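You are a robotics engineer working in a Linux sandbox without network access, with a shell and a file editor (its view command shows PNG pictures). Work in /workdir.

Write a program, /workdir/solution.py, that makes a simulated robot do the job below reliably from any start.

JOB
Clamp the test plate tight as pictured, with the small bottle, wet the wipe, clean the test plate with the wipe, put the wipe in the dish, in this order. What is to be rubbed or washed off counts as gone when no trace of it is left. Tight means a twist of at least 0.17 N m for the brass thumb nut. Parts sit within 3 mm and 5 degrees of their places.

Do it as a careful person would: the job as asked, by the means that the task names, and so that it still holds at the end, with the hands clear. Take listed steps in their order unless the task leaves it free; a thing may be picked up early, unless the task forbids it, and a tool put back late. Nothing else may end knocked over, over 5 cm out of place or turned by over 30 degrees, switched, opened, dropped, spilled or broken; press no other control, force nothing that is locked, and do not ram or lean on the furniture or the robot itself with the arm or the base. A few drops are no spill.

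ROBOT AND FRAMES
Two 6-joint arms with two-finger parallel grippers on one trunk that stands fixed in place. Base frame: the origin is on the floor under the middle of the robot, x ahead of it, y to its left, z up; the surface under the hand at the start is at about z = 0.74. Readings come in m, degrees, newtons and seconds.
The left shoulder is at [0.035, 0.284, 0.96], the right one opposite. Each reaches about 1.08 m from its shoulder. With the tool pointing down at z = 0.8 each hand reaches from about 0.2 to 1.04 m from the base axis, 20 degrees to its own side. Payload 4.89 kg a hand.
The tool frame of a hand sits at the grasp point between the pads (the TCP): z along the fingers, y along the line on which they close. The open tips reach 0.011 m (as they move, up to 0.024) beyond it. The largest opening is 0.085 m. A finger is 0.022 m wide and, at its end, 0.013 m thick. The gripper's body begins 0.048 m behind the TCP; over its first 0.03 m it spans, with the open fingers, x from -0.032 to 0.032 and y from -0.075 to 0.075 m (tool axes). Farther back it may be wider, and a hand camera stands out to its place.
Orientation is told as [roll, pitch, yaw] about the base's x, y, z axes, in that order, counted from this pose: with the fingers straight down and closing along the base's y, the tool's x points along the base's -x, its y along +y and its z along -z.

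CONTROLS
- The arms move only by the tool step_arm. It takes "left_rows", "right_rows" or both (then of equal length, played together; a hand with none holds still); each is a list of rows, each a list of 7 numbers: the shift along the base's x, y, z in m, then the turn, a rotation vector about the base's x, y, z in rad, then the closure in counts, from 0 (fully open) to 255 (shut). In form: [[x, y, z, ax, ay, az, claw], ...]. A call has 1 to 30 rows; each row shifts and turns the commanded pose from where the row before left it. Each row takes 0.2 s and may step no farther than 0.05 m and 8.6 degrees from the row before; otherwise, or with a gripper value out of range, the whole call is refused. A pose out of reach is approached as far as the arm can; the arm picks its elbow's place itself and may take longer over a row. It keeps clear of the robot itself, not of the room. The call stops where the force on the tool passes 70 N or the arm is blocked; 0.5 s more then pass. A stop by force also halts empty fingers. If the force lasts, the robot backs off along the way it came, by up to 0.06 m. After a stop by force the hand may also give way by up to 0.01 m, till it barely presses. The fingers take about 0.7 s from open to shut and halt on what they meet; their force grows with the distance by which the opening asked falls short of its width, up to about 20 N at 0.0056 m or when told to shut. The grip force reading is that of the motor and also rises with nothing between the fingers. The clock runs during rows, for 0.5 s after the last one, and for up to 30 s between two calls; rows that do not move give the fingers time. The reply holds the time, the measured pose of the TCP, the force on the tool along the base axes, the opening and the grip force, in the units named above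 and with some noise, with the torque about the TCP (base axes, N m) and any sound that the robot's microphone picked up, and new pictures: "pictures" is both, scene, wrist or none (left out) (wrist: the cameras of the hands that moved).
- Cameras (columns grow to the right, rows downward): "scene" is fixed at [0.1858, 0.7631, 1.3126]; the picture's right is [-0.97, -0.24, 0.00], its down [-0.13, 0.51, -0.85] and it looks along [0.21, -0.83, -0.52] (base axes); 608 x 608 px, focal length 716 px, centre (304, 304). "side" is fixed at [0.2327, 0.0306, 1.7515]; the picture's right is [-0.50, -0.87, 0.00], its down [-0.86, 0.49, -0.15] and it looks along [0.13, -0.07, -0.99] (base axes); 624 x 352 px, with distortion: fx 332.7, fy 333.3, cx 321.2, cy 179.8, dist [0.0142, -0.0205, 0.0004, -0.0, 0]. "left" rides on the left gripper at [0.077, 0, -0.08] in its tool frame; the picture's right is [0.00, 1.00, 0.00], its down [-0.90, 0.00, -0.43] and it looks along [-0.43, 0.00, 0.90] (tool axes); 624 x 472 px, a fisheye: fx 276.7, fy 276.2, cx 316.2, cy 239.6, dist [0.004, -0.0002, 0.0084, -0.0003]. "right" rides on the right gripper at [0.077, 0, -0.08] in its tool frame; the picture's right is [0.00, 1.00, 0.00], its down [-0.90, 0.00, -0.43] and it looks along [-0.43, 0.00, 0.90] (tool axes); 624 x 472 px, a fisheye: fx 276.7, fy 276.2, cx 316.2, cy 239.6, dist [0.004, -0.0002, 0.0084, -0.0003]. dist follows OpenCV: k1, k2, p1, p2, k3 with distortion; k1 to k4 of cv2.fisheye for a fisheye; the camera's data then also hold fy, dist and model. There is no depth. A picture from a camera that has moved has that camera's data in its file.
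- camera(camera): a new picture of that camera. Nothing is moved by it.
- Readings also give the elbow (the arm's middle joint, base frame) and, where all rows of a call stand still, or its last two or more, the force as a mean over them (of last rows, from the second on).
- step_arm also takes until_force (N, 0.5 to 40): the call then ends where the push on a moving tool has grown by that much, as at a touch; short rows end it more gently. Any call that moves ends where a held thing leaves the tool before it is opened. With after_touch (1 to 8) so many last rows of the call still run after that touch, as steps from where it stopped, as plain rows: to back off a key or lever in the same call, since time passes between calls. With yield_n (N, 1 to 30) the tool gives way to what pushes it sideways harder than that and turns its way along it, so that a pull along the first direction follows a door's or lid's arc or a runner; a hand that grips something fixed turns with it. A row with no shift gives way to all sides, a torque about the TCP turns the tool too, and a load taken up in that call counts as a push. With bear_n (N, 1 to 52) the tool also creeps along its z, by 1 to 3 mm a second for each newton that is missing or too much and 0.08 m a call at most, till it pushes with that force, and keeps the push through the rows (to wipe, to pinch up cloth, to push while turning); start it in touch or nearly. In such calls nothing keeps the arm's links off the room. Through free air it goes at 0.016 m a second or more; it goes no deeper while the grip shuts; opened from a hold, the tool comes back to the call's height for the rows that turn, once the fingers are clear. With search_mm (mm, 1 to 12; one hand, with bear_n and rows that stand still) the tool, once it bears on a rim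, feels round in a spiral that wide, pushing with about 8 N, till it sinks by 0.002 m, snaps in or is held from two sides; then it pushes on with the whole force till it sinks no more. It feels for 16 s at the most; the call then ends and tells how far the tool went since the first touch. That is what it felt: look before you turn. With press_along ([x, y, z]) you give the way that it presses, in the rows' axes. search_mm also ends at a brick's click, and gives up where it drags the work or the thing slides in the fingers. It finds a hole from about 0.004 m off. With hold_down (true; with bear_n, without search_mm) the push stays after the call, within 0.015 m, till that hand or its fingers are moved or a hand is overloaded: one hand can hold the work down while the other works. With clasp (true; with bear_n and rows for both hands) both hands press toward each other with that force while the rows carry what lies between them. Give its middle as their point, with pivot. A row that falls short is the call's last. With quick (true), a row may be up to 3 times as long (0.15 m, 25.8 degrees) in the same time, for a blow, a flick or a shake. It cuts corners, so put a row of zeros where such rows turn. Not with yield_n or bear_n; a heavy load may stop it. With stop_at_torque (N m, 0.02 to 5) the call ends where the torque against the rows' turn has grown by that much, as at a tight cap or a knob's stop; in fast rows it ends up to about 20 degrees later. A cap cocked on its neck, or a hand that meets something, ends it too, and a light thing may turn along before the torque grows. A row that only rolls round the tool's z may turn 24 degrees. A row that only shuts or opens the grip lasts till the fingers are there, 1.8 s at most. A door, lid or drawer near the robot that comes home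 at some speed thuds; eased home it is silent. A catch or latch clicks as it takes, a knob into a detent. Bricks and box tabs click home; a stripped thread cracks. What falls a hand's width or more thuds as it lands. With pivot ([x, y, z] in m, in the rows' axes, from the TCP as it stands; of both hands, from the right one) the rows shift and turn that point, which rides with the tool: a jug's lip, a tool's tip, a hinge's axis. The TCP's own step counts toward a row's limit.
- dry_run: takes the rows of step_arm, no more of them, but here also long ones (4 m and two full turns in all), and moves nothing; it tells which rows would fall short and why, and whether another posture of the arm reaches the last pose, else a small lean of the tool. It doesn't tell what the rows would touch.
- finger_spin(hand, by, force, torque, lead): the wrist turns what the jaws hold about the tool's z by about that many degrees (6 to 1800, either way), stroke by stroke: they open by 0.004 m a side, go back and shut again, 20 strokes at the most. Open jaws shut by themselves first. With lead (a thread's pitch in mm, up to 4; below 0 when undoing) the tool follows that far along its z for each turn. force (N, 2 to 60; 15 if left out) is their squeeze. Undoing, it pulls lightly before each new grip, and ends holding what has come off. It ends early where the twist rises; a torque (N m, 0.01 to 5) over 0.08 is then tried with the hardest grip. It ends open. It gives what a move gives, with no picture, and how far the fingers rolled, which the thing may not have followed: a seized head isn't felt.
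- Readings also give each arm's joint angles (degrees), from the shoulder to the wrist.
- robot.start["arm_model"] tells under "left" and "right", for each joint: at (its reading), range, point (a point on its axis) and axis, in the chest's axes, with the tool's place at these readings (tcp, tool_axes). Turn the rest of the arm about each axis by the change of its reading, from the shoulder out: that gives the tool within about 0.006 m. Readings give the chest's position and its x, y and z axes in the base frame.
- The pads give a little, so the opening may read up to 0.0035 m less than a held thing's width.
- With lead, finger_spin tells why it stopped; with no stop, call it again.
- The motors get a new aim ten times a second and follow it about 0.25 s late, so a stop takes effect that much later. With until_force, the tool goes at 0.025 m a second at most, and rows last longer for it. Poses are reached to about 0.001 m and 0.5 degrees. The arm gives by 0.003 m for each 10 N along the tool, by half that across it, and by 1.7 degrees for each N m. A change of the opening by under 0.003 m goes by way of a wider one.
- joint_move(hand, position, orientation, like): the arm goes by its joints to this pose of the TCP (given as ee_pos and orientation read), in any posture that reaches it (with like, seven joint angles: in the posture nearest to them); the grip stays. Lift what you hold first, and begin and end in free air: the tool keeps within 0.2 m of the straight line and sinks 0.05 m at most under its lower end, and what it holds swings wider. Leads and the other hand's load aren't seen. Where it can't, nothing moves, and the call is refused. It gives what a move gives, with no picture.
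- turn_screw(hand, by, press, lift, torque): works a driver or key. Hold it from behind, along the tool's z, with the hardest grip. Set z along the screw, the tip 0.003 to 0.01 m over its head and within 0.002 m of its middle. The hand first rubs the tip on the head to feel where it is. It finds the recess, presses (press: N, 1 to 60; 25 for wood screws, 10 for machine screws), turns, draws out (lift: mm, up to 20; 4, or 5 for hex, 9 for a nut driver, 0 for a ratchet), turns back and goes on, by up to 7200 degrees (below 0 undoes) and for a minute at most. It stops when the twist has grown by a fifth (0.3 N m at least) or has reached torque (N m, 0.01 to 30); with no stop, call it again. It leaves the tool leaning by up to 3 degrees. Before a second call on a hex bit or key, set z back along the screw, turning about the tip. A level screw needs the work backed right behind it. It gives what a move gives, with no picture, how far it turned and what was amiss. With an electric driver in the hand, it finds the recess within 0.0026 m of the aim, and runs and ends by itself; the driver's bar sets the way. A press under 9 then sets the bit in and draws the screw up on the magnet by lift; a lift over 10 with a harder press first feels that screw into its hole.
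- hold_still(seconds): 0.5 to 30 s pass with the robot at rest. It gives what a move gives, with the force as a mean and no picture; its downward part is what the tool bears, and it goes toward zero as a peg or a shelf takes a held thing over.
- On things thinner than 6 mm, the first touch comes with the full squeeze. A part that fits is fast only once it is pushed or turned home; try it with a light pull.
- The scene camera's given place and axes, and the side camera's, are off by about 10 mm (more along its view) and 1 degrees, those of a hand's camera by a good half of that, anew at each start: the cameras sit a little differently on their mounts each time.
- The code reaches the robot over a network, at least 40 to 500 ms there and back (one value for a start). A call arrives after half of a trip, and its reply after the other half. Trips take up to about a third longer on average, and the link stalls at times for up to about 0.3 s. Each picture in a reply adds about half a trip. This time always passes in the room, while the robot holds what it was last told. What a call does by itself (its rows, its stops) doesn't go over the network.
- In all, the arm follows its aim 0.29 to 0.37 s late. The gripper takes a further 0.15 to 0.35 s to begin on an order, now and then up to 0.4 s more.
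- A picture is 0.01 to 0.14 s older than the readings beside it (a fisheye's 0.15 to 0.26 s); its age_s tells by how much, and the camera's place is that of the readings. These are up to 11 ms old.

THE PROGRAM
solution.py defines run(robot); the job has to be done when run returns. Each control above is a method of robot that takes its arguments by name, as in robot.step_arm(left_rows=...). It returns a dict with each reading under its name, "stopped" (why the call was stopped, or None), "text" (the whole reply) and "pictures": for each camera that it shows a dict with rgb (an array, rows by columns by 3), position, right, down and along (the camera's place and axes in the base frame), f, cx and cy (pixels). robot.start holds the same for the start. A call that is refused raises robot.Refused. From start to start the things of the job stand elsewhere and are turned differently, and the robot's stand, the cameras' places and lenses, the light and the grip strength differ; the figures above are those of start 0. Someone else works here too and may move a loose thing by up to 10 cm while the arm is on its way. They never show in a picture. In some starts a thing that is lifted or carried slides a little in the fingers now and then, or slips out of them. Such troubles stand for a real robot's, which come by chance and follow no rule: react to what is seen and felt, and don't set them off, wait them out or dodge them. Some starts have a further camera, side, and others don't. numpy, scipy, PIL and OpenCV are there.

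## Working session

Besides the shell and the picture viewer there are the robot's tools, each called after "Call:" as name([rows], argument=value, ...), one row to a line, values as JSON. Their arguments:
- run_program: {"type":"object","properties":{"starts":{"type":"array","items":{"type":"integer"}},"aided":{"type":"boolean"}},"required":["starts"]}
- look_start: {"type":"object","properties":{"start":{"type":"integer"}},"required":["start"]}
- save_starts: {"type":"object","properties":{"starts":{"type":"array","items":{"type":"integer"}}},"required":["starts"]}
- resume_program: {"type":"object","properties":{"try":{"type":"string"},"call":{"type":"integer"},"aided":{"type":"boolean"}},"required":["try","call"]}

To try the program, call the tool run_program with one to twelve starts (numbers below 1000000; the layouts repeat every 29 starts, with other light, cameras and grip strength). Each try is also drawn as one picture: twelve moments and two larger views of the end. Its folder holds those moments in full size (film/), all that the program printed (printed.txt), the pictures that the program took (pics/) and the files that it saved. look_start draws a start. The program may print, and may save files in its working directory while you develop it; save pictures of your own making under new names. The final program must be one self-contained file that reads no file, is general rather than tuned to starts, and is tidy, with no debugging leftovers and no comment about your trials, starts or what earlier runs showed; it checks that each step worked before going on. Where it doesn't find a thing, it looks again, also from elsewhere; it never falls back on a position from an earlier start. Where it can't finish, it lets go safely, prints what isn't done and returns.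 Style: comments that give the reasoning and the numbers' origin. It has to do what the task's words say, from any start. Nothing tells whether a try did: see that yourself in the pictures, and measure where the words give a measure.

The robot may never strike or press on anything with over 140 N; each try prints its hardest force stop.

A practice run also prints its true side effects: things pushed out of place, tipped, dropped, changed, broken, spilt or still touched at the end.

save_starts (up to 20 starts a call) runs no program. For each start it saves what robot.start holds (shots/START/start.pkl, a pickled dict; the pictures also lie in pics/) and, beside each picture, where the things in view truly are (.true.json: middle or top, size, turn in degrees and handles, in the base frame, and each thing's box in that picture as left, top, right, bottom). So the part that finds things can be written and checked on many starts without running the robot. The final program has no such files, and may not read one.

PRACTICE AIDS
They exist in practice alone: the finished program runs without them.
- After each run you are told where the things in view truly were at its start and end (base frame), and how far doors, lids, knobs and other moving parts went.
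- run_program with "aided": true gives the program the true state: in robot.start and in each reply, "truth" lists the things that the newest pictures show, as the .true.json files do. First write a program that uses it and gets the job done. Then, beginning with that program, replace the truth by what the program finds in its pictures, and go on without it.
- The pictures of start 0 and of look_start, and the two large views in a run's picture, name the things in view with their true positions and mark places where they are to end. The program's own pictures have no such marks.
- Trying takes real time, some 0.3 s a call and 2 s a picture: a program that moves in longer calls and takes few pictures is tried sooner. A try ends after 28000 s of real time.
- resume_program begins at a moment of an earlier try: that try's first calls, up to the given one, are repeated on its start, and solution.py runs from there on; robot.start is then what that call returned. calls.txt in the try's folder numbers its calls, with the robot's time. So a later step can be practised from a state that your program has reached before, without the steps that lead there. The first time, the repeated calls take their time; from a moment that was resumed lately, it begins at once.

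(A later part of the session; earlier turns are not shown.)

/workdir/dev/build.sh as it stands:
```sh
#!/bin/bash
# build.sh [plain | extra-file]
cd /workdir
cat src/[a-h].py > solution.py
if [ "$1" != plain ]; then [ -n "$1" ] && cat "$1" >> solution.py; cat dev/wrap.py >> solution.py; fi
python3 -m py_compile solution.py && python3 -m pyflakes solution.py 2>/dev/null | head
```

```bash
cd /workdir && dev/build.sh && grep -c DBG solution.py && tail -5 solution.py && grep -h "leaning" runs/059_*/dbg.txt | head -40
```

```text
39
    t0 = time.process_time()
    try: _run(spy)
    except Exception: out(traceback.format_exc())
    pickle.dump(fits, open('fits.pkl', 'wb'))
    print('DBG cpu', round(time.process_time() - t0))
[55 p24 136s] DBG leaning plate q=0.98 (array([  0.4188,   0.1192,   0.7573, -92.5514, -10.2969]), np.float64(10.3))
[94 p35 240s] DBG leaning silver bar q=0.60 None
[155 p61 393s] DBG leaning red bar q=0.82 (array([ 0.3902, -0.0503,  0.7586, 89.9421,  0.0037]), np.float64(7.2))
[55 p24 140s] DBG leaning plate q=0.98 (array([  0.4472,   0.0931,   0.7606, -91.9994, -11.9092]), np.float64(11.9))
[91 p35 243s] DBG leaning silver bar q=0.99 (array([ 0.5092, -0.0498,  0.7689, 92.8276,  6.9597]), np.float64(8.0))
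[108 p40 289s] DBG leaning silver bar q=0.97 (array([ 0.5112, -0.0497,  0.7685, 94.8395,  6.6874]), np.float64(8.2))
[127 p46 344s] DBG leaning red bar q=0.98 (array([ 0.3885, -0.0499,  0.7587, 89.7352,  0.1993]), np.float64(1.5))
[56 p24 167s] DBG leaning plate q=0.98 (array([   0.6699,    0.1404,    0.7564, -137.3638,   -9.9341]), np.float64(9.9))
[98 p36 294s] DBG leaning silver bar q=0.99 (array([ 0.8383,  0.146 ,  0.7393, 56.5803,  0.0136]), np.float64(2.1))
[142 p47 412s] DBG leaning red bar q=0.98 (array([ 0.5229,  0.0428,  0.7586, 45.0485, -0.102 ]), np.float64(4.3))
[55 p24 137s] DBG leaning plate q=0.98 (array([  0.4176,   0.1548,   0.7544, -92.8051,  -8.466 ]), np.float64(8.5))
[94 p35 243s] DBG leaning silver bar q=0.93 (array([  0.5427,   0.1632,   0.7482, -96.1801,  -5.626 ]), np.float64(6.1))
[136 p46 338s] DBG leaning red bar q=0.83 (array([ 0.5187,  0.0328,  0.7716, 86.9876,  0.6061]), np.float64(4.2))
[168 p54 419s] DBG leaning red bar q=0.71 (array([ 0.39  , -0.0554,  0.7706, 89.7068,  0.3737]), np.float64(6.7))
[55 p24 133s] DBG leaning plate q=0.98 (array([  0.3479,  -0.0026,   0.7702, -90.3016,   3.6023]), np.float64(7.2))
[92 p35 232s] DBG leaning silver bar q=0.60 (array([ 0.6346,  0.0779,  0.74  , 93.5406, -0.    ]), np.float64(0.0))
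[101 p39 269s] DBG leaning silver bar q=0.60 None
[119 p48 327s] DBG leaning silver bar q=0.64 (array([  0.6221,   0.0777,   0.7429, -88.0894,  -0.9446]), np.float64(36.4))
[137 p54 381s] DBG leaning red bar q=0.98 (array([ 0.384 ,  0.041 ,  0.7556, 87.754 ,  0.06  ]), np.float64(2.3))
[59 p26 155s] DBG leaning plate q=0.98 (array([   0.6108,    0.1686,    0.7478, -170.9787,    0.0705]), np.float64(6.1))
[103 p38 277s] DBG leaning silver bar q=0.91 (array([ 0.7948, -0.01  ,  0.7381, 94.4892, -0.0022]), np.float64(2.6))
[143 p49 362s] DBG leaning red bar q=0.98 (array([ 0.8075,  0.1562,  0.74  , 80.4132,  0.0492]), np.float64(4.1))
[55 p24 136s] DBG leaning plate q=0.99 (array([ 0.4153,  0.196 ,  0.7394, 10.1322, -0.026 ]), np.float64(0.1))
[91 p35 239s] DBG leaning silver bar q=0.60 None
[132 p54 356s] DBG leaning silver bar q=0.60 None
[151 p60 406s] DBG leaning red bar q=0.93 (array([ 0.3888, -0.0505,  0.7592, 89.9906,  0.0661]), np.float64(1.8))
[167 p64 460s] DBG leaning red bar q=0.83 (array([ 0.3902, -0.0504,  0.758 , 89.959 , -0.0172]), np.float64(5.2))
[55 p24 134s] DBG leaning plate q=0.98 (array([  0.3778,   0.0197,   0.7577, -93.1217,  -6.9725]), np.float64(8.1))
[92 p35 234s] DBG leaning silver bar q=0.98 (array([  0.482 ,   0.0663,   0.7479, -93.2703,  -5.4106]), np.float64(5.9))
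[139 p47 350s] DBG leaning red bar q=0.87 (array([ 0.3599, -0.1214,  0.7567, 89.0441,  0.0025]), np.float64(5.1))
```

Call:
run_program(starts=[87,92,98,102,104,112,115,88,89,90,91,93], aided=true)

```text
start 87: the program ran to its end; ended at 1336 s after 410 calls; force stops 0; side effects: none; picture: runs/060_start87/film.png
truly, at the start (base frame, m): test plate middle [0.33, 0.16, 0.749], turned 85.0 degrees; head clamp bar middle [0.458, 0.247, 0.746], turned 83.0 degrees; tail clamp bar middle [0.585, 0.179, 0.747], turned 88.0 degrees; brass thumb nut middle [0.523, -0.235, 0.747], turned -43.0 degrees; brass thumb nut middle [0.567, 0.025, 0.747], turned -173.0 degrees; small bottle middle [0.377, -0.248, 0.813], turned -88.0 degrees; wipe middle [0.302, -0.26, 0.743]; waste top [0.534, -0.129, 0.744], turned -86.0 degrees; small bottle flip lid middle [0.408, -0.247, 0.902], turned to 130.0 degrees (shut 0.0, open 140.0); small bottle cap middle [0.377, -0.248, 0.88], turned -88.0 degrees; leaflet middle [0.74, -0.086, 0.873], turned -89.0 degrees; dish middle [0.534, -0.129, 0.751], turned -86.0 degrees; light switch rocker middle [0.896, -0.42, 1.143], turned to 7.0 degrees (shut -7.0, open 7.0)
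truly, at the end (base frame, m): test plate middle [0.353, -0.05, 0.765], turned -90.0 degrees; head clamp bar middle [0.407, -0.049, 0.763], turned 90.0 degrees; tail clamp bar middle [0.289, -0.05, 0.764], turned 90.0 degrees; brass thumb nut middle [0.406, -0.11, 0.777], turned -35.0 degrees; brass thumb nut middle [0.406, 0.01, 0.777], turned 108.0 degrees; small bottle middle [0.378, -0.248, 0.813], turned -96.0 degrees; wipe middle [0.535, -0.127, 0.747]; waste top [0.534, -0.129, 0.744], turned -87.0 degrees; keeper cap middle [0.402, 0.59, 0.874], turned -90.0 degrees; gum pipe middle [0.402, 0.695, 0.853], turned -90.0 degrees; steel roller middle [0.402, 0.695, 0.819], turned -90.0 degrees; keeper cap middle [0.402, 0.8, 0.874], turned -90.0 degrees; small bottle flip lid middle [0.409, -0.251, 0.902], turned to 130.2 degrees (shut 0.0, open 140.0); new blue roller middle [0.402, 0.695, 0.786], turned -90.0 degrees; small bottle cap middle [0.378, -0.248, 0.88], turned -96.0 degrees; scrap tray middle [0.402, 0.455, 0.757], turned -90.0 degrees
truly, parts that move: small bottle flip lid turns from 0 (shut) to 140 (open) degrees: 130 at the start, 130 to 130.2 on the way, 130.2 at the end; light switch rocker turns from -7 (shut) to 7 (open) degrees: 7 at the start, 7 to 7 on the way, 7 at the end
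[410 1336s] Done.

start 92: the program ran to its end; ended at 1189 s after 321 calls; force stops 0; side effects: none; picture: runs/060_start92/film.png
truly, at the start (base frame, m): test plate middle [0.45, 0.206, 0.749], turned -38.0 degrees; head clamp bar middle [0.665, 0.158, 0.746], turned 85.0 degrees; tail clamp bar middle [0.609, 0.211, 0.747], turned -93.0 degrees; brass thumb nut middle [0.663, -0.006, 0.747], turned -86.0 degrees; brass thumb nut middle [0.498, -0.159, 0.747], turned -71.0 degrees; small bottle middle [0.514, -0.247, 0.813], turned -29.0 degrees; wipe middle [0.402, -0.21, 0.743]; waste top [0.627, -0.157, 0.744], turned -89.0 degrees; small bottle flip lid middle [0.529, -0.22, 0.902], turned to 130.0 degrees (shut 0.0, open 140.0); small bottle cap middle [0.514, -0.247, 0.88], turned -29.0 degrees; leaflet middle [0.823, 0.003, 0.873], turned -86.0 degrees; dish middle [0.627, -0.157, 0.751], turned -89.0 degrees; scrap tray middle [0.502, 0.505, 0.757], turned -90.0 degrees; keeper cap middle [0.502, 0.64, 0.874], turned -90.0 degrees
truly, at the end (base frame, m): test plate middle [0.453, 0.0, 0.765], turned -90.0 degrees; head clamp bar middle [0.506, 0.0, 0.763], turned 90.0 degrees; tail clamp bar middle [0.389, 0.0, 0.764], turned -90.0 degrees; brass thumb nut middle [0.506, 0.06, 0.777], turned 68.0 degrees; brass thumb nut middle [0.506, -0.06, 0.777], turned -84.0 degrees; small bottle middle [0.515, -0.247, 0.813], turned -30.0 degrees; wipe middle [0.626, -0.157, 0.747]; waste top [0.627, -0.157, 0.744], turned -89.0 degrees; keeper cap middle [0.502, 0.64, 0.874], turned -90.0 degrees; gum pipe middle [0.502, 0.745, 0.853], turned -90.0 degrees; steel roller middle [0.502, 0.745, 0.819], turned -90.0 degrees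; scrap tray middle [0.502, 0.505, 0.757], turned -90.0 degrees; keeper cap middle [0.502, 0.85, 0.874], turned -90.0 degrees; small bottle cap middle [0.515, -0.247, 0.88], turned -30.0 degrees; new blue roller middle [0.502, 0.745, 0.786], turned -90.0 degrees; small bottle flip lid middle [0.53, -0.22, 0.902], turned to 130.1 degrees (shut 0.0, open 140.0)
truly, parts that move: small bottle flip lid turns from 0 (shut) to 140 (open) degrees: 130 at the start, 130 to 130.1 on the way, 130.1 at the end
[321 1189s] Done.

start 98: the program ran to its end; ended at 1273 s after 407 calls; force stops 0; side effects: none; picture: runs/060_start98/film.png
truly, at the start (base frame, m): test plate middle [0.316, 0.091, 0.749], turned 70.0 degrees; head clamp bar middle [0.458, 0.222, 0.746], turned -86.0 degrees; tail clamp bar middle [0.507, 0.195, 0.747], turned -90.0 degrees; brass thumb nut middle [0.59, 0.119, 0.747], turned 34.0 degrees; brass thumb nut middle [0.495, -0.004, 0.747], turned -127.0 degrees; small bottle middle [0.431, -0.259, 0.813], turned 55.0 degrees; wipe middle [0.302, -0.26, 0.743]; waste top [0.547, -0.161, 0.744], turned -91.0 degrees; small bottle cap middle [0.431, -0.259, 0.88], turned 55.0 degrees; small bottle flip lid middle [0.406, -0.241, 0.902], turned to 130.0 degrees (shut 0.0, open 140.0); dish middle [0.547, -0.161, 0.751], turned -91.0 degrees; leaflet middle [0.753, -0.034, 0.873], turned -84.0 degrees; keeper cap middle [0.402, 0.59, 0.874], turned -90.0 degrees; scrap tray middle [0.402, 0.455, 0.757], turned -90.0 degrees; leaflet middle [0.691, 0.695, 0.873], turned -90.0 degrees; gum pipe middle [0.402, 0.695, 0.853], turned -90.0 degrees
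truly, at the end (base frame, m): test plate middle [0.352, -0.05, 0.765], turned -90.0 degrees; head clamp bar middle [0.41, -0.051, 0.779], turned -90.0 degrees; tail clamp bar middle [0.507, 0.195, 0.747], turned -90.0 degrees; brass thumb nut middle [0.59, 0.119, 0.747], turned 34.0 degrees; brass thumb nut middle [0.442, 0.009, 0.769], turned 89.0 degrees; small bottle middle [0.431, -0.259, 0.813], turned 55.0 degrees; wipe middle [0.302, -0.26, 0.743]; waste top [0.547, -0.161, 0.744], turned -91.0 degrees; keeper cap middle [0.402, 0.59, 0.874], turned -90.0 degrees; gum pipe middle [0.402, 0.695, 0.853], turned -90.0 degrees; steel roller middle [0.402, 0.695, 0.819], turned -90.0 degrees; keeper cap middle [0.402, 0.8, 0.874], turned -90.0 degrees; new blue roller middle [0.402, 0.695, 0.786], turned -90.0 degrees; small bottle flip lid middle [0.406, -0.241, 0.902], turned to 130.0 degrees (shut 0.0, open 140.0); small bottle cap middle [0.431, -0.259, 0.88], turned 55.0 degrees; scrap tray middle [0.402, 0.455, 0.757], turned -90.0 degrees
truly, parts that move: small bottle flip lid turns from 0 (shut) to 140 (open) degrees: 130 at the start, 130 to 130 on the way, 130 at the end
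[226 948s] Trouble: the plate is not where it was
[338 1118s] Trouble: the nut is held fast
[339 1119s] Trouble: stopped in row 1 (left hand): the held thing left the tool; the commanded pose is now the measured one
[352 1152s] Trouble: the nut is not in the fingers as it should be
[353 1153s] Trouble: stopped in row 3 (left hand): the held thing left the tool; the commanded pose is now the measured one
[366 1180s] Trouble: the nut is held fast
[386 1215s] Trouble: the nut is not where it was
[391 1228s] Trouble: the nut is not where it was
[395 1239s] Trouble: the nut is not where it was
[400 1250s] Trouble: the nut is not where it was
[405 1265s] Trouble: the nut is not where it was
[407 1273s] Not done: tighten the left nut; tighten the right nut; click the red bar on; wet the wipe; clean the plate; put the wipe in the dish; see that the red bar still holds

start 102: the program ran to its end; ended at 1204 s after 334 calls; force stops 0; side effects: none; picture: runs/060_start102/film.png
truly, at the start (base frame, m): test plate middle [0.38, 0.114, 0.749], turned -65.0 degrees; head clamp bar middle [0.605, 0.032, 0.746], turned 95.0 degrees; tail clamp bar middle [0.541, 0.179, 0.747], turned -100.0 degrees; brass thumb nut middle [0.537, -0.039, 0.747], turned 148.0 degrees; brass thumb nut middle [0.553, -0.109, 0.747], turned -23.0 degrees; small bottle middle [0.466, -0.297, 0.813], turned -136.0 degrees; wipe middle [0.352, -0.31, 0.743]; waste top [0.587, -0.21, 0.744], turned -90.0 degrees; small bottle flip lid middle [0.487, -0.319, 0.902], turned to 130.0 degrees (shut 0.0, open 140.0); small bottle cap middle [0.466, -0.297, 0.88], turned -136.0 degrees; dish middle [0.587, -0.21, 0.751], turned -90.0 degrees; leaflet middle [0.792, -0.032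, 0.873], turned -82.0 degrees; scrap tray middle [0.452, 0.405, 0.757], turned -90.0 degrees
truly, at the end (base frame, m): test plate middle [0.403, -0.1, 0.765], turned -90.0 degrees; head clamp bar middle [0.456, -0.1, 0.763], turned 90.0 degrees; tail clamp bar middle [0.339, -0.1, 0.764], turned -90.0 degrees; brass thumb nut middle [0.456, -0.04, 0.777], turned -69.0 degrees; brass thumb nut middle [0.456, -0.16, 0.777], turned 13.0 degrees; small bottle middle [0.467, -0.299, 0.813], turned -137.0 degrees; wipe middle [0.585, -0.21, 0.746]; waste top [0.587, -0.21, 0.744], turned -90.0 degrees; steel roller middle [0.452, 0.645, 0.819], turned -90.0 degrees; small bottle flip lid middle [0.488, -0.322, 0.902], turned to 130.1 degrees (shut 0.0, open 140.0); small bottle cap middle [0.467, -0.299, 0.88], turned -137.0 degrees; new blue roller middle [0.452, 0.645, 0.786], turned -90.0 degrees; scrap tray middle [0.452, 0.405, 0.757], turned -90.0 degrees
truly, parts that move: small bottle flip lid turns from 0 (shut) to 140 (open) degrees: 130 at the start, 130 to 130.1 on the way, 130.1 at the end
[157 620s] Trouble: stopped in row 5 (left hand): the held thing left the tool; the commanded pose is now the measured one
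[175 675s] Trouble: the nut is not on its stud
[334 1204s] Done.

start 104: the program ran to its end; ended at 1241 s after 254 calls; force stops 0; side effects: none; picture: runs/060_start104/film.png
truly, at the start (base frame, m): test plate middle [0.31, 0.203, 0.749], turned 4.0 degrees; head clamp bar middle [0.475, 0.261, 0.746], turned -81.0 degrees; tail clamp bar middle [0.526, 0.307, 0.747], turned -90.0 degrees; brass thumb nut middle [0.386, -0.164, 0.747], turned 104.0 degrees; brass thumb nut middle [0.573, 0.187, 0.747], turned 105.0 degrees; small bottle middle [0.533, -0.222, 0.813], turned 52.0 degrees; wipe middle [0.302, -0.21, 0.743]; waste top [0.531, -0.083, 0.744], turned -88.0 degrees; small bottle flip lid middle [0.508, -0.203, 0.902], turned to 130.0 degrees (shut 0.0, open 140.0); small bottle cap middle [0.533, -0.222, 0.88], turned 52.0 degrees; dish middle [0.531, -0.083, 0.751], turned -88.0 degrees; leaflet middle [0.734, 0.064, 0.873], turned -94.0 degrees; scrap tray middle [0.402, 0.505, 0.757], turned -90.0 degrees; keeper cap middle [0.402, 0.64, 0.874], turned -90.0 degrees
truly, at the end (base frame, m): test plate middle [0.353, 0.001, 0.765], turned -90.0 degrees; head clamp bar middle [0.406, 0.0, 0.763], turned -90.0 degrees; tail clamp bar middle [0.545, 0.308, 0.749], turned -90.0 degrees; brass thumb nut middle [0.406, -0.06, 0.777], turned 8.0 degrees; brass thumb nut middle [0.406, 0.06, 0.777], turned 77.0 degrees; small bottle middle [0.533, -0.222, 0.813], turned 52.0 degrees; wipe middle [0.302, -0.21, 0.743]; waste top [0.531, -0.083, 0.744], turned -88.0 degrees; keeper cap middle [0.402, 0.64, 0.874], turned -90.0 degrees; gum pipe middle [0.402, 0.745, 0.853], turned -90.0 degrees; steel roller middle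 [0.402, 0.745, 0.819], turned -90.0 degrees; keeper cap middle [0.402, 0.85, 0.874], turned -90.0 degrees; scrap tray middle [0.402, 0.505, 0.757], turned -90.0 degrees; new blue roller middle [0.402, 0.745, 0.786], turned -90.0 degrees; small bottle flip lid middle [0.508, -0.203, 0.902], turned to 130.0 degrees (shut 0.0, open 140.0)
truly, parts that move: small bottle flip lid turns from 0 (shut) to 140 (open) degrees: 130 at the start, 130 to 130 on the way, 130 at the end
[153 737s] Trouble: stopped in row 1 (right hand): the held thing left the tool; the commanded pose is now the measured one
[165 794s] Trouble: the red bar is not where it was
[177 856s] Trouble: the red bar is not where it was
[188 906s] Trouble: the red bar is not where it was
[198 959s] Trouble: the red bar is not where it was
[209 1017s] Trouble: the red bar is not where it was
[218 1060s] Trouble: the red bar is not where it was
[229 1114s] Trouble: the red bar is not where it was
[239 1166s] Trouble: the red bar is not where it was
[252 1227s] Trouble: the red bar is not where it was
[254 1241s] Not done: click the red bar on; wet the wipe; clean the plate; put the wipe in the dish; see that the red bar still holds

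start 112: the program ran to its end; ended at 1098 s after 340 calls; force stops 0; side effects: none; picture: runs/060_start112/film.png
truly, at the start (base frame, m): test plate middle [0.358, 0.343, 0.749], turned 95.0 degrees; head clamp bar middle [0.481, 0.343, 0.746], turned -93.0 degrees; tail clamp bar middle [0.538, 0.349, 0.747], turned 92.0 degrees; brass thumb nut middle [0.636, 0.22, 0.747], turned -7.0 degrees; brass thumb nut middle [0.6, -0.009, 0.747], turned 21.0 degrees; small bottle middle [0.527, 0.004, 0.813], turned 113.0 degrees; wipe middle [0.352, -0.16, 0.743]; waste top [0.574, -0.148, 0.744], turned -3.0 degrees; small bottle flip lid middle [0.499, -0.008, 0.902], turned to 130.0 degrees (shut 0.0, open 140.0); small bottle cap middle [0.527, 0.004, 0.88], turned 113.0 degrees; leaflet middle [0.788, 0.038, 0.873], turned -89.0 degrees; dish middle [0.574, -0.148, 0.751], turned -3.0 degrees; keeper cap middle [0.452, 0.69, 0.874], turned -90.0 degrees; scrap tray middle [0.452, 0.555, 0.757], turned -90.0 degrees; gum pipe middle [0.452, 0.795, 0.853], turned -90.0 degrees; steel roller middle [0.452, 0.795, 0.819], turned -90.0 degrees
truly, at the end (base frame, m): test plate middle [0.403, 0.05, 0.765], turned -90.0 degrees; head clamp bar middle [0.456, 0.05, 0.763], turned 90.0 degrees; tail clamp bar middle [0.339, 0.05, 0.764], turned 90.0 degrees; brass thumb nut middle [0.456, -0.01, 0.777], turned 121.0 degrees; brass thumb nut middle [0.456, 0.11, 0.777], turned -125.0 degrees; small bottle middle [0.558, 0.005, 0.813], turned 109.0 degrees; wipe middle [0.567, -0.149, 0.746]; waste top [0.574, -0.148, 0.744], turned -3.0 degrees; scrap tray middle [0.452, 0.555, 0.757], turned -90.0 degrees; steel roller middle [0.452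, 0.795, 0.819], turned -90.0 degrees; new blue roller middle [0.452, 0.795, 0.786], turned -90.0 degrees
truly, parts that move: small bottle flip lid turns from 0 (shut) to 140 (open) degrees: 130 at the start, 130 to 130.1 on the way, 130.1 at the end
[340 1097s] Done.

start 115: the program ran to its end; ended at 945 s after 274 calls; force stops 0; side effects: none; picture: runs/060_start115/film.png
truly, at the start (base frame, m): test plate middle [0.745, 0.237, 0.749], turned -133.0 degrees; head clamp bar middle [0.853, 0.172, 0.746], turned -134.0 degrees; tail clamp bar middle [0.784, 0.008, 0.747], turned -142.0 degrees; brass thumb nut middle [0.717, -0.148, 0.747], turned 45.0 degrees; brass thumb nut middle [0.865, -0.02, 0.747], turned 17.0 degrees; small bottle middle [0.466, -0.19, 0.813], turned -81.0 degrees; wipe middle [0.383, -0.115, 0.743]; waste top [0.575, -0.248, 0.744], turned -138.0 degrees; small bottle flip lid middle [0.496, -0.185, 0.902], turned to 130.0 degrees (shut 0.0, open 140.0); small bottle cap middle [0.466, -0.19, 0.88], turned -81.0 degrees; dish middle [0.575, -0.248, 0.751], turned -138.0 degrees; leaflet middle [0.899, -0.203, 0.873], turned -129.0 degrees
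truly, at the end (base frame, m): test plate middle [0.567, -0.002, 0.765], turned -135.0 degrees; head clamp bar middle [0.606, -0.04, 0.763], turned -135.0 degrees; tail clamp bar middle [0.523, 0.043, 0.764], turned -135.0 degrees; brass thumb nut middle [0.648, 0.003, 0.777], turned 18.0 degrees; brass thumb nut middle [0.563, -0.082, 0.777], turned -104.0 degrees; small bottle middle [0.468, -0.187, 0.813], turned -81.0 degrees; wipe middle [0.575, -0.246, 0.746]; waste top [0.575, -0.248, 0.744], turned -138.0 degrees
truly, parts that move: small bottle flip lid turns from 0 (shut) to 140 (open) degrees: 130 at the start, 130 to 130.1 on the way, 130.1 at the end
[274 945s] Done.

start 88: the program ran to its end; ended at 1415 s after 482 calls; force stops 0; side effects: none; picture: runs/060_start88/film.png
truly, at the start (base frame, m): test plate middle [0.402, 0.211, 0.749], turned -93.0 degrees; head clamp bar middle [0.563, 0.244, 0.746], turned 109.0 degrees; tail clamp bar middle [0.699, 0.199, 0.747], turned -91.0 degrees; brass thumb nut middle [0.695, -0.011, 0.747], turned 131.0 degrees; brass thumb nut middle [0.471, -0.256, 0.747], turned -116.0 degrees; small bottle middle [0.545, -0.262, 0.813], turned 15.0 degrees; wipe middle [0.402, -0.26, 0.743]; waste top [0.655, -0.15, 0.744], turned -90.0 degrees; small bottle flip lid middle [0.537, -0.233, 0.902], turned to 130.0 degrees (shut 0.0, open 140.0); small bottle cap middle [0.545, -0.262, 0.88], turned 15.0 degrees; dish middle [0.655, -0.15, 0.751], turned -90.0 degrees; leaflet middle [0.837, -0.074, 0.873], turned -88.0 degrees; scrap tray middle [0.502, 0.455, 0.757], turned -90.0 degrees; keeper cap middle [0.502, 0.59, 0.874], turned -90.0 degrees
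truly, at the end (base frame, m): test plate middle [0.453, -0.049, 0.765], turned -90.0 degrees; head clamp bar middle [0.506, -0.05, 0.763], turned -90.0 degrees; tail clamp bar middle [0.389, -0.05, 0.764], turned -90.0 degrees; brass thumb nut middle [0.506, 0.01, 0.777], turned 117.0 degrees; brass thumb nut middle [0.506, -0.11, 0.777], turned -91.0 degrees; small bottle middle [0.539, -0.263, 0.813], turned 7.0 degrees; wipe middle [0.402, -0.26, 0.743]; waste top [0.655, -0.15, 0.744], turned -90.0 degrees; keeper cap middle [0.502, 0.59, 0.874], turned -90.0 degrees; gum pipe middle [0.502, 0.695, 0.853], turned -90.0 degrees; steel roller middle [0.502, 0.695, 0.819], turned -90.0 degrees; new blue roller middle [0.502, 0.695, 0.786], turned -90.0 degrees; small bottle cap middle [0.539, -0.263, 0.88], turned 7.0 degrees; small bottle flip lid middle [0.535, -0.232, 0.902], turned to 130.6 degrees (shut 0.0, open 140.0); scrap tray middle [0.502, 0.455, 0.757], turned -90.0 degrees
truly, parts that move: small bottle flip lid turns from 0 (shut) to 140 (open) degrees: 130 at the start, 130 to 130.6 on the way, 130.6 at the end
[74 171s] Trouble: stopped in row 5 (left hand): the held thing left the tool; the commanded pose is now the measured one
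[193 723s] Trouble: the red bar is not where it was
[237 816s] Trouble: the wipe is not to be seen
[270 917s] Trouble: the wipe is not under the bottle
[294 975s] Trouble: the wipe is not under the bottle
[316 1028s] Trouble: the wipe is not under the bottle
[339 1082s] Trouble: the wipe is not under the bottle
[362 1131s] Trouble: the wipe is not under the bottle
[386 1188s] Trouble: the wipe is not under the bottle
[409 1244s] Trouble: the wipe is not under the bottle
[433 1304s] Trouble: the wipe is not under the bottle
[455 1364s] Trouble: the wipe is not under the bottle
[482 1415s] Not done: wet the wipe; clean the plate; put the wipe in the dish; see that the red bar still holds

start 89: the program ran to its end; ended at 973 s after 336 calls; force stops 0; side effects: none; picture: runs/060_start89/film.png
truly, at the start (base frame, m): test plate middle [0.327, 0.215, 0.749], turned -93.0 degrees; head clamp bar middle [0.445, 0.253, 0.746], turned -86.0 degrees; tail clamp bar middle [0.516, 0.194, 0.747], turned -91.0 degrees; brass thumb nut middle [0.465, 0.036, 0.747], turned 29.0 degrees; brass thumb nut middle [0.593, 0.202, 0.747], turned 107.0 degrees; small bottle middle [0.557, 0.005, 0.813], turned 102.0 degrees; wipe middle [0.302, -0.26, 0.743]; waste top [0.544, -0.171, 0.744], turned -100.0 degrees; small bottle flip lid middle [0.527, -0.001, 0.902], turned to 130.0 degrees (shut 0.0, open 140.0); small bottle cap middle [0.557, 0.005, 0.88], turned 102.0 degrees; dish middle [0.544, -0.171, 0.751], turned -100.0 degrees; leaflet middle [0.733, -0.031, 0.873], turned -87.0 degrees; keeper cap middle [0.402, 0.59, 0.874], turned -90.0 degrees; scrap tray middle [0.402, 0.455, 0.757], turned -90.0 degrees; gum pipe middle [0.402, 0.695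, 0.853], turned -90.0 degrees; steel roller middle [0.402, 0.695, 0.819], turned -90.0 degrees
truly, at the end (base frame, m): test plate middle [0.352, -0.05, 0.765], turned -90.0 degrees; head clamp bar middle [0.406, -0.05, 0.763], turned -90.0 degrees; tail clamp bar middle [0.289, -0.05, 0.764], turned 90.0 degrees; brass thumb nut middle [0.406, 0.01, 0.777], turned -155.0 degrees; brass thumb nut middle [0.406, -0.11, 0.777], turned -143.0 degrees; small bottle middle [0.556, 0.006, 0.813], turned 101.0 degrees; wipe middle [0.545, -0.171, 0.747]; waste top [0.544, -0.171, 0.744], turned -100.0 degrees; keeper cap middle [0.402, 0.59, 0.874], turned -90.0 degrees; gum pipe middle [0.402, 0.695, 0.853], turned -90.0 degrees; steel roller middle [0.402, 0.695, 0.819], turned -90.0 degrees; keeper cap middle [0.402, 0.8, 0.874], turned -90.0 degrees; new blue roller middle [0.402, 0.695, 0.786], turned -90.0 degrees; scrap tray middle [0.402, 0.455, 0.757], turned -90.0 degrees
truly, parts that move: small bottle flip lid turns from 0 (shut) to 140 (open) degrees: 130 at the start, 130 to 130.1 on the way, 130.1 at the end
[336 973s] Done.

start 90: the program ran to its end; ended at 973 s after 359 calls; force stops 0; side effects: none; picture: runs/060_start90/film.png
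truly, at the start (base frame, m): test plate middle [0.346, 0.209, 0.749], turned -89.0 degrees; head clamp bar middle [0.461, 0.255, 0.746], turned -92.0 degrees; tail clamp bar middle [0.523, 0.138, 0.747], turned -85.0 degrees; brass thumb nut middle [0.391, -0.246, 0.747], turned -42.0 degrees; brass thumb nut middle [0.582, 0.122, 0.747], turned -120.0 degrees; small bottle middle [0.524, -0.283, 0.813], turned -145.0 degrees; wipe middle [0.302, -0.26, 0.743]; waste top [0.559, -0.142, 0.744], turned -110.0 degrees; small bottle flip lid middle [0.542, -0.309, 0.902], turned to 130.0 degrees (shut 0.0, open 140.0); small bottle cap middle [0.524, -0.283, 0.88], turned -145.0 degrees; dish middle [0.559, -0.142, 0.751], turned -110.0 degrees; leaflet middle [0.751, 0.035, 0.873], turned -91.0 degrees; keeper cap middle [0.402, 0.59, 0.874], turned -90.0 degrees; scrap tray middle [0.402, 0.455, 0.757], turned -90.0 degrees
truly, at the end (base frame, m): test plate middle [0.353, -0.051, 0.765], turned -90.0 degrees; head clamp bar middle [0.406, -0.051, 0.763], turned -90.0 degrees; tail clamp bar middle [0.289, -0.05, 0.764], turned 90.0 degrees; brass thumb nut middle [0.406, -0.11, 0.777], turned 94.0 degrees; brass thumb nut middle [0.406, 0.01, 0.777], turned 20.0 degrees; small bottle middle [0.521, -0.282, 0.813], turned -145.0 degrees; wipe middle [0.559, -0.14, 0.747]; waste top [0.559, -0.142, 0.744], turned -110.0 degrees; keeper cap middle [0.402, 0.59, 0.874], turned -90.0 degrees; gum pipe middle [0.402, 0.695, 0.853], turned -90.0 degrees; steel roller middle [0.402, 0.695, 0.819], turned -90.0 degrees; keeper cap middle [0.402, 0.8, 0.874], turned -90.0 degrees; small bottle flip lid middle [0.539, -0.307, 0.902], turned to 130.1 degrees (shut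 0.0, open 140.0); new blue roller middle [0.402, 0.695, 0.786], turned -90.0 degrees; small bottle cap middle [0.521, -0.282, 0.88], turned -145.0 degrees; scrap tray middle [0.402, 0.455, 0.757], turned -90.0 degrees
truly, parts that move: small bottle flip lid turns from 0 (shut) to 140 (open) degrees: 130 at the start, 130 to 130.1 on the way, 130.1 at the end
[359 973s] Done.

start 91: the program ran to its end; ended at 1561 s after 329 calls; force stops 0; side effects: none; picture: runs/060_start91/film.png
truly, at the start (base frame, m): test plate middle [0.371, 0.182, 0.749], turned -1.0 degrees; head clamp bar middle [0.516, 0.248, 0.746], turned -82.0 degrees; tail clamp bar middle [0.638, 0.241, 0.747], turned -94.0 degrees; brass thumb nut middle [0.567, 0.034, 0.747], turned 48.0 degrees; brass thumb nut middle [0.584, 0.082, 0.747], turned -78.0 degrees; small bottle middle [0.577, -0.039, 0.813], turned 75.0 degrees; wipe middle [0.352, -0.26, 0.743]; waste top [0.585, -0.24, 0.744], turned 116.0 degrees; small bottle flip lid middle [0.547, -0.031, 0.902], turned to 130.0 degrees (shut 0.0, open 140.0); small bottle cap middle [0.577, -0.039, 0.88], turned 75.0 degrees; dish middle [0.585, -0.24, 0.751], turned 116.0 degrees; keeper cap middle [0.452, 0.59, 0.874], turned -90.0 degrees; scrap tray middle [0.452, 0.455, 0.757], turned -90.0 degrees; leaflet middle [0.793, 0.038, 0.873], turned -91.0 degrees; gum pipe middle [0.452, 0.695, 0.853], turned -90.0 degrees; steel roller middle [0.452, 0.695, 0.819], turned -90.0 degrees
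truly, at the end (base frame, m): test plate middle [0.402, -0.05, 0.765], turned -90.0 degrees; head clamp bar middle [0.455, -0.05, 0.763], turned -90.0 degrees; tail clamp bar middle [0.339, -0.05, 0.764], turned -90.0 degrees; brass thumb nut middle [0.456, 0.01, 0.777], turned -169.0 degrees; brass thumb nut middle [0.456, -0.11, 0.777], turned -117.0 degrees; small bottle middle [0.579, -0.039, 0.813], turned 74.0 degrees; wipe middle [0.587, -0.24, 0.747]; waste top [0.585, -0.24, 0.744], turned 116.0 degrees; keeper cap middle [0.452, 0.59, 0.874], turned -90.0 degrees; new blue roller middle [0.452, 0.695, 0.786], turned -90.0 degrees; scrap tray middle [0.452, 0.455, 0.757], turned -90.0 degrees
truly, parts that move: small bottle flip lid turns from 0 (shut) to 140 (open) degrees: 130 at the start, 130 to 130.1 on the way, 130.1 at the end
[160 951s] Trouble: the nut doesn't run down
[329 1561s] Done.

start 93: the program ran to its end; ended at 1093 s after 279 calls; force stops 0; side effects: none; picture: runs/060_start93/film.png
truly, at the start (base frame, m): test plate middle [0.42, 0.206, 0.749], turned 14.0 degrees; head clamp bar middle [0.568, 0.241, 0.746], turned -88.0 degrees; tail clamp bar middle [0.612, 0.219, 0.747], turned -92.0 degrees; brass thumb nut middle [0.686, 0.29, 0.747], turned 119.0 degrees; brass thumb nut middle [0.677, 0.07, 0.747], turned -146.0 degrees; small bottle middle [0.532, -0.277, 0.813], turned -37.0 degrees; wipe middle [0.402, -0.26, 0.743]; waste top [0.628, -0.156, 0.744], turned -93.0 degrees; small bottle flip lid middle [0.55, -0.252, 0.902], turned to 130.0 degrees (shut 0.0, open 140.0); small bottle cap middle [0.532, -0.277, 0.88], turned -37.0 degrees; keeper cap middle [0.502, 0.59, 0.874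], turned -90.0 degrees; dish middle [0.628, -0.156, 0.751], turned -93.0 degrees; scrap tray middle [0.502, 0.455, 0.757], turned -90.0 degrees; leaflet middle [0.819, -0.002, 0.873], turned -87.0 degrees; gum pipe middle [0.502, 0.695, 0.853], turned -90.0 degrees; leaflet middle [0.791, 0.695, 0.873], turned -90.0 degrees
truly, at the end (base frame, m): test plate middle [0.451, -0.049, 0.765], turned -90.0 degrees; head clamp bar middle [0.506, -0.051, 0.763], turned -90.0 degrees; tail clamp bar middle [0.389, -0.05, 0.764], turned -90.0 degrees; brass thumb nut middle [0.506, -0.11, 0.777], turned 132.0 degrees; brass thumb nut middle [0.506, 0.01, 0.777], turned 14.0 degrees; small bottle middle [0.529, -0.28, 0.813], turned -36.0 degrees; wipe middle [0.627, -0.156, 0.747]; waste top [0.628, -0.156, 0.744], turned -93.0 degrees; keeper cap middle [0.502, 0.59, 0.874], turned -90.0 degrees; gum pipe middle [0.502, 0.695, 0.853], turned -90.0 degrees; steel roller middle [0.502, 0.695, 0.819], turned -90.0 degrees; small bottle cap middle [0.529, -0.28, 0.88], turned -36.0 degrees; new blue roller middle [0.502, 0.695, 0.786], turned -90.0 degrees; small bottle flip lid middle [0.547, -0.256, 0.902], turned to 130.1 degrees (shut 0.0, open 140.0); scrap tray middle [0.502, 0.455, 0.757], turned -90.0 degrees
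truly, parts that move: small bottle flip lid turns from 0 (shut) to 140 (open) degrees: 130 at the start, 130 to 130.1 on the way, 130.1 at the end
[138 665s] Trouble: the red bar is not where it was
[279 1092s] Done.
```

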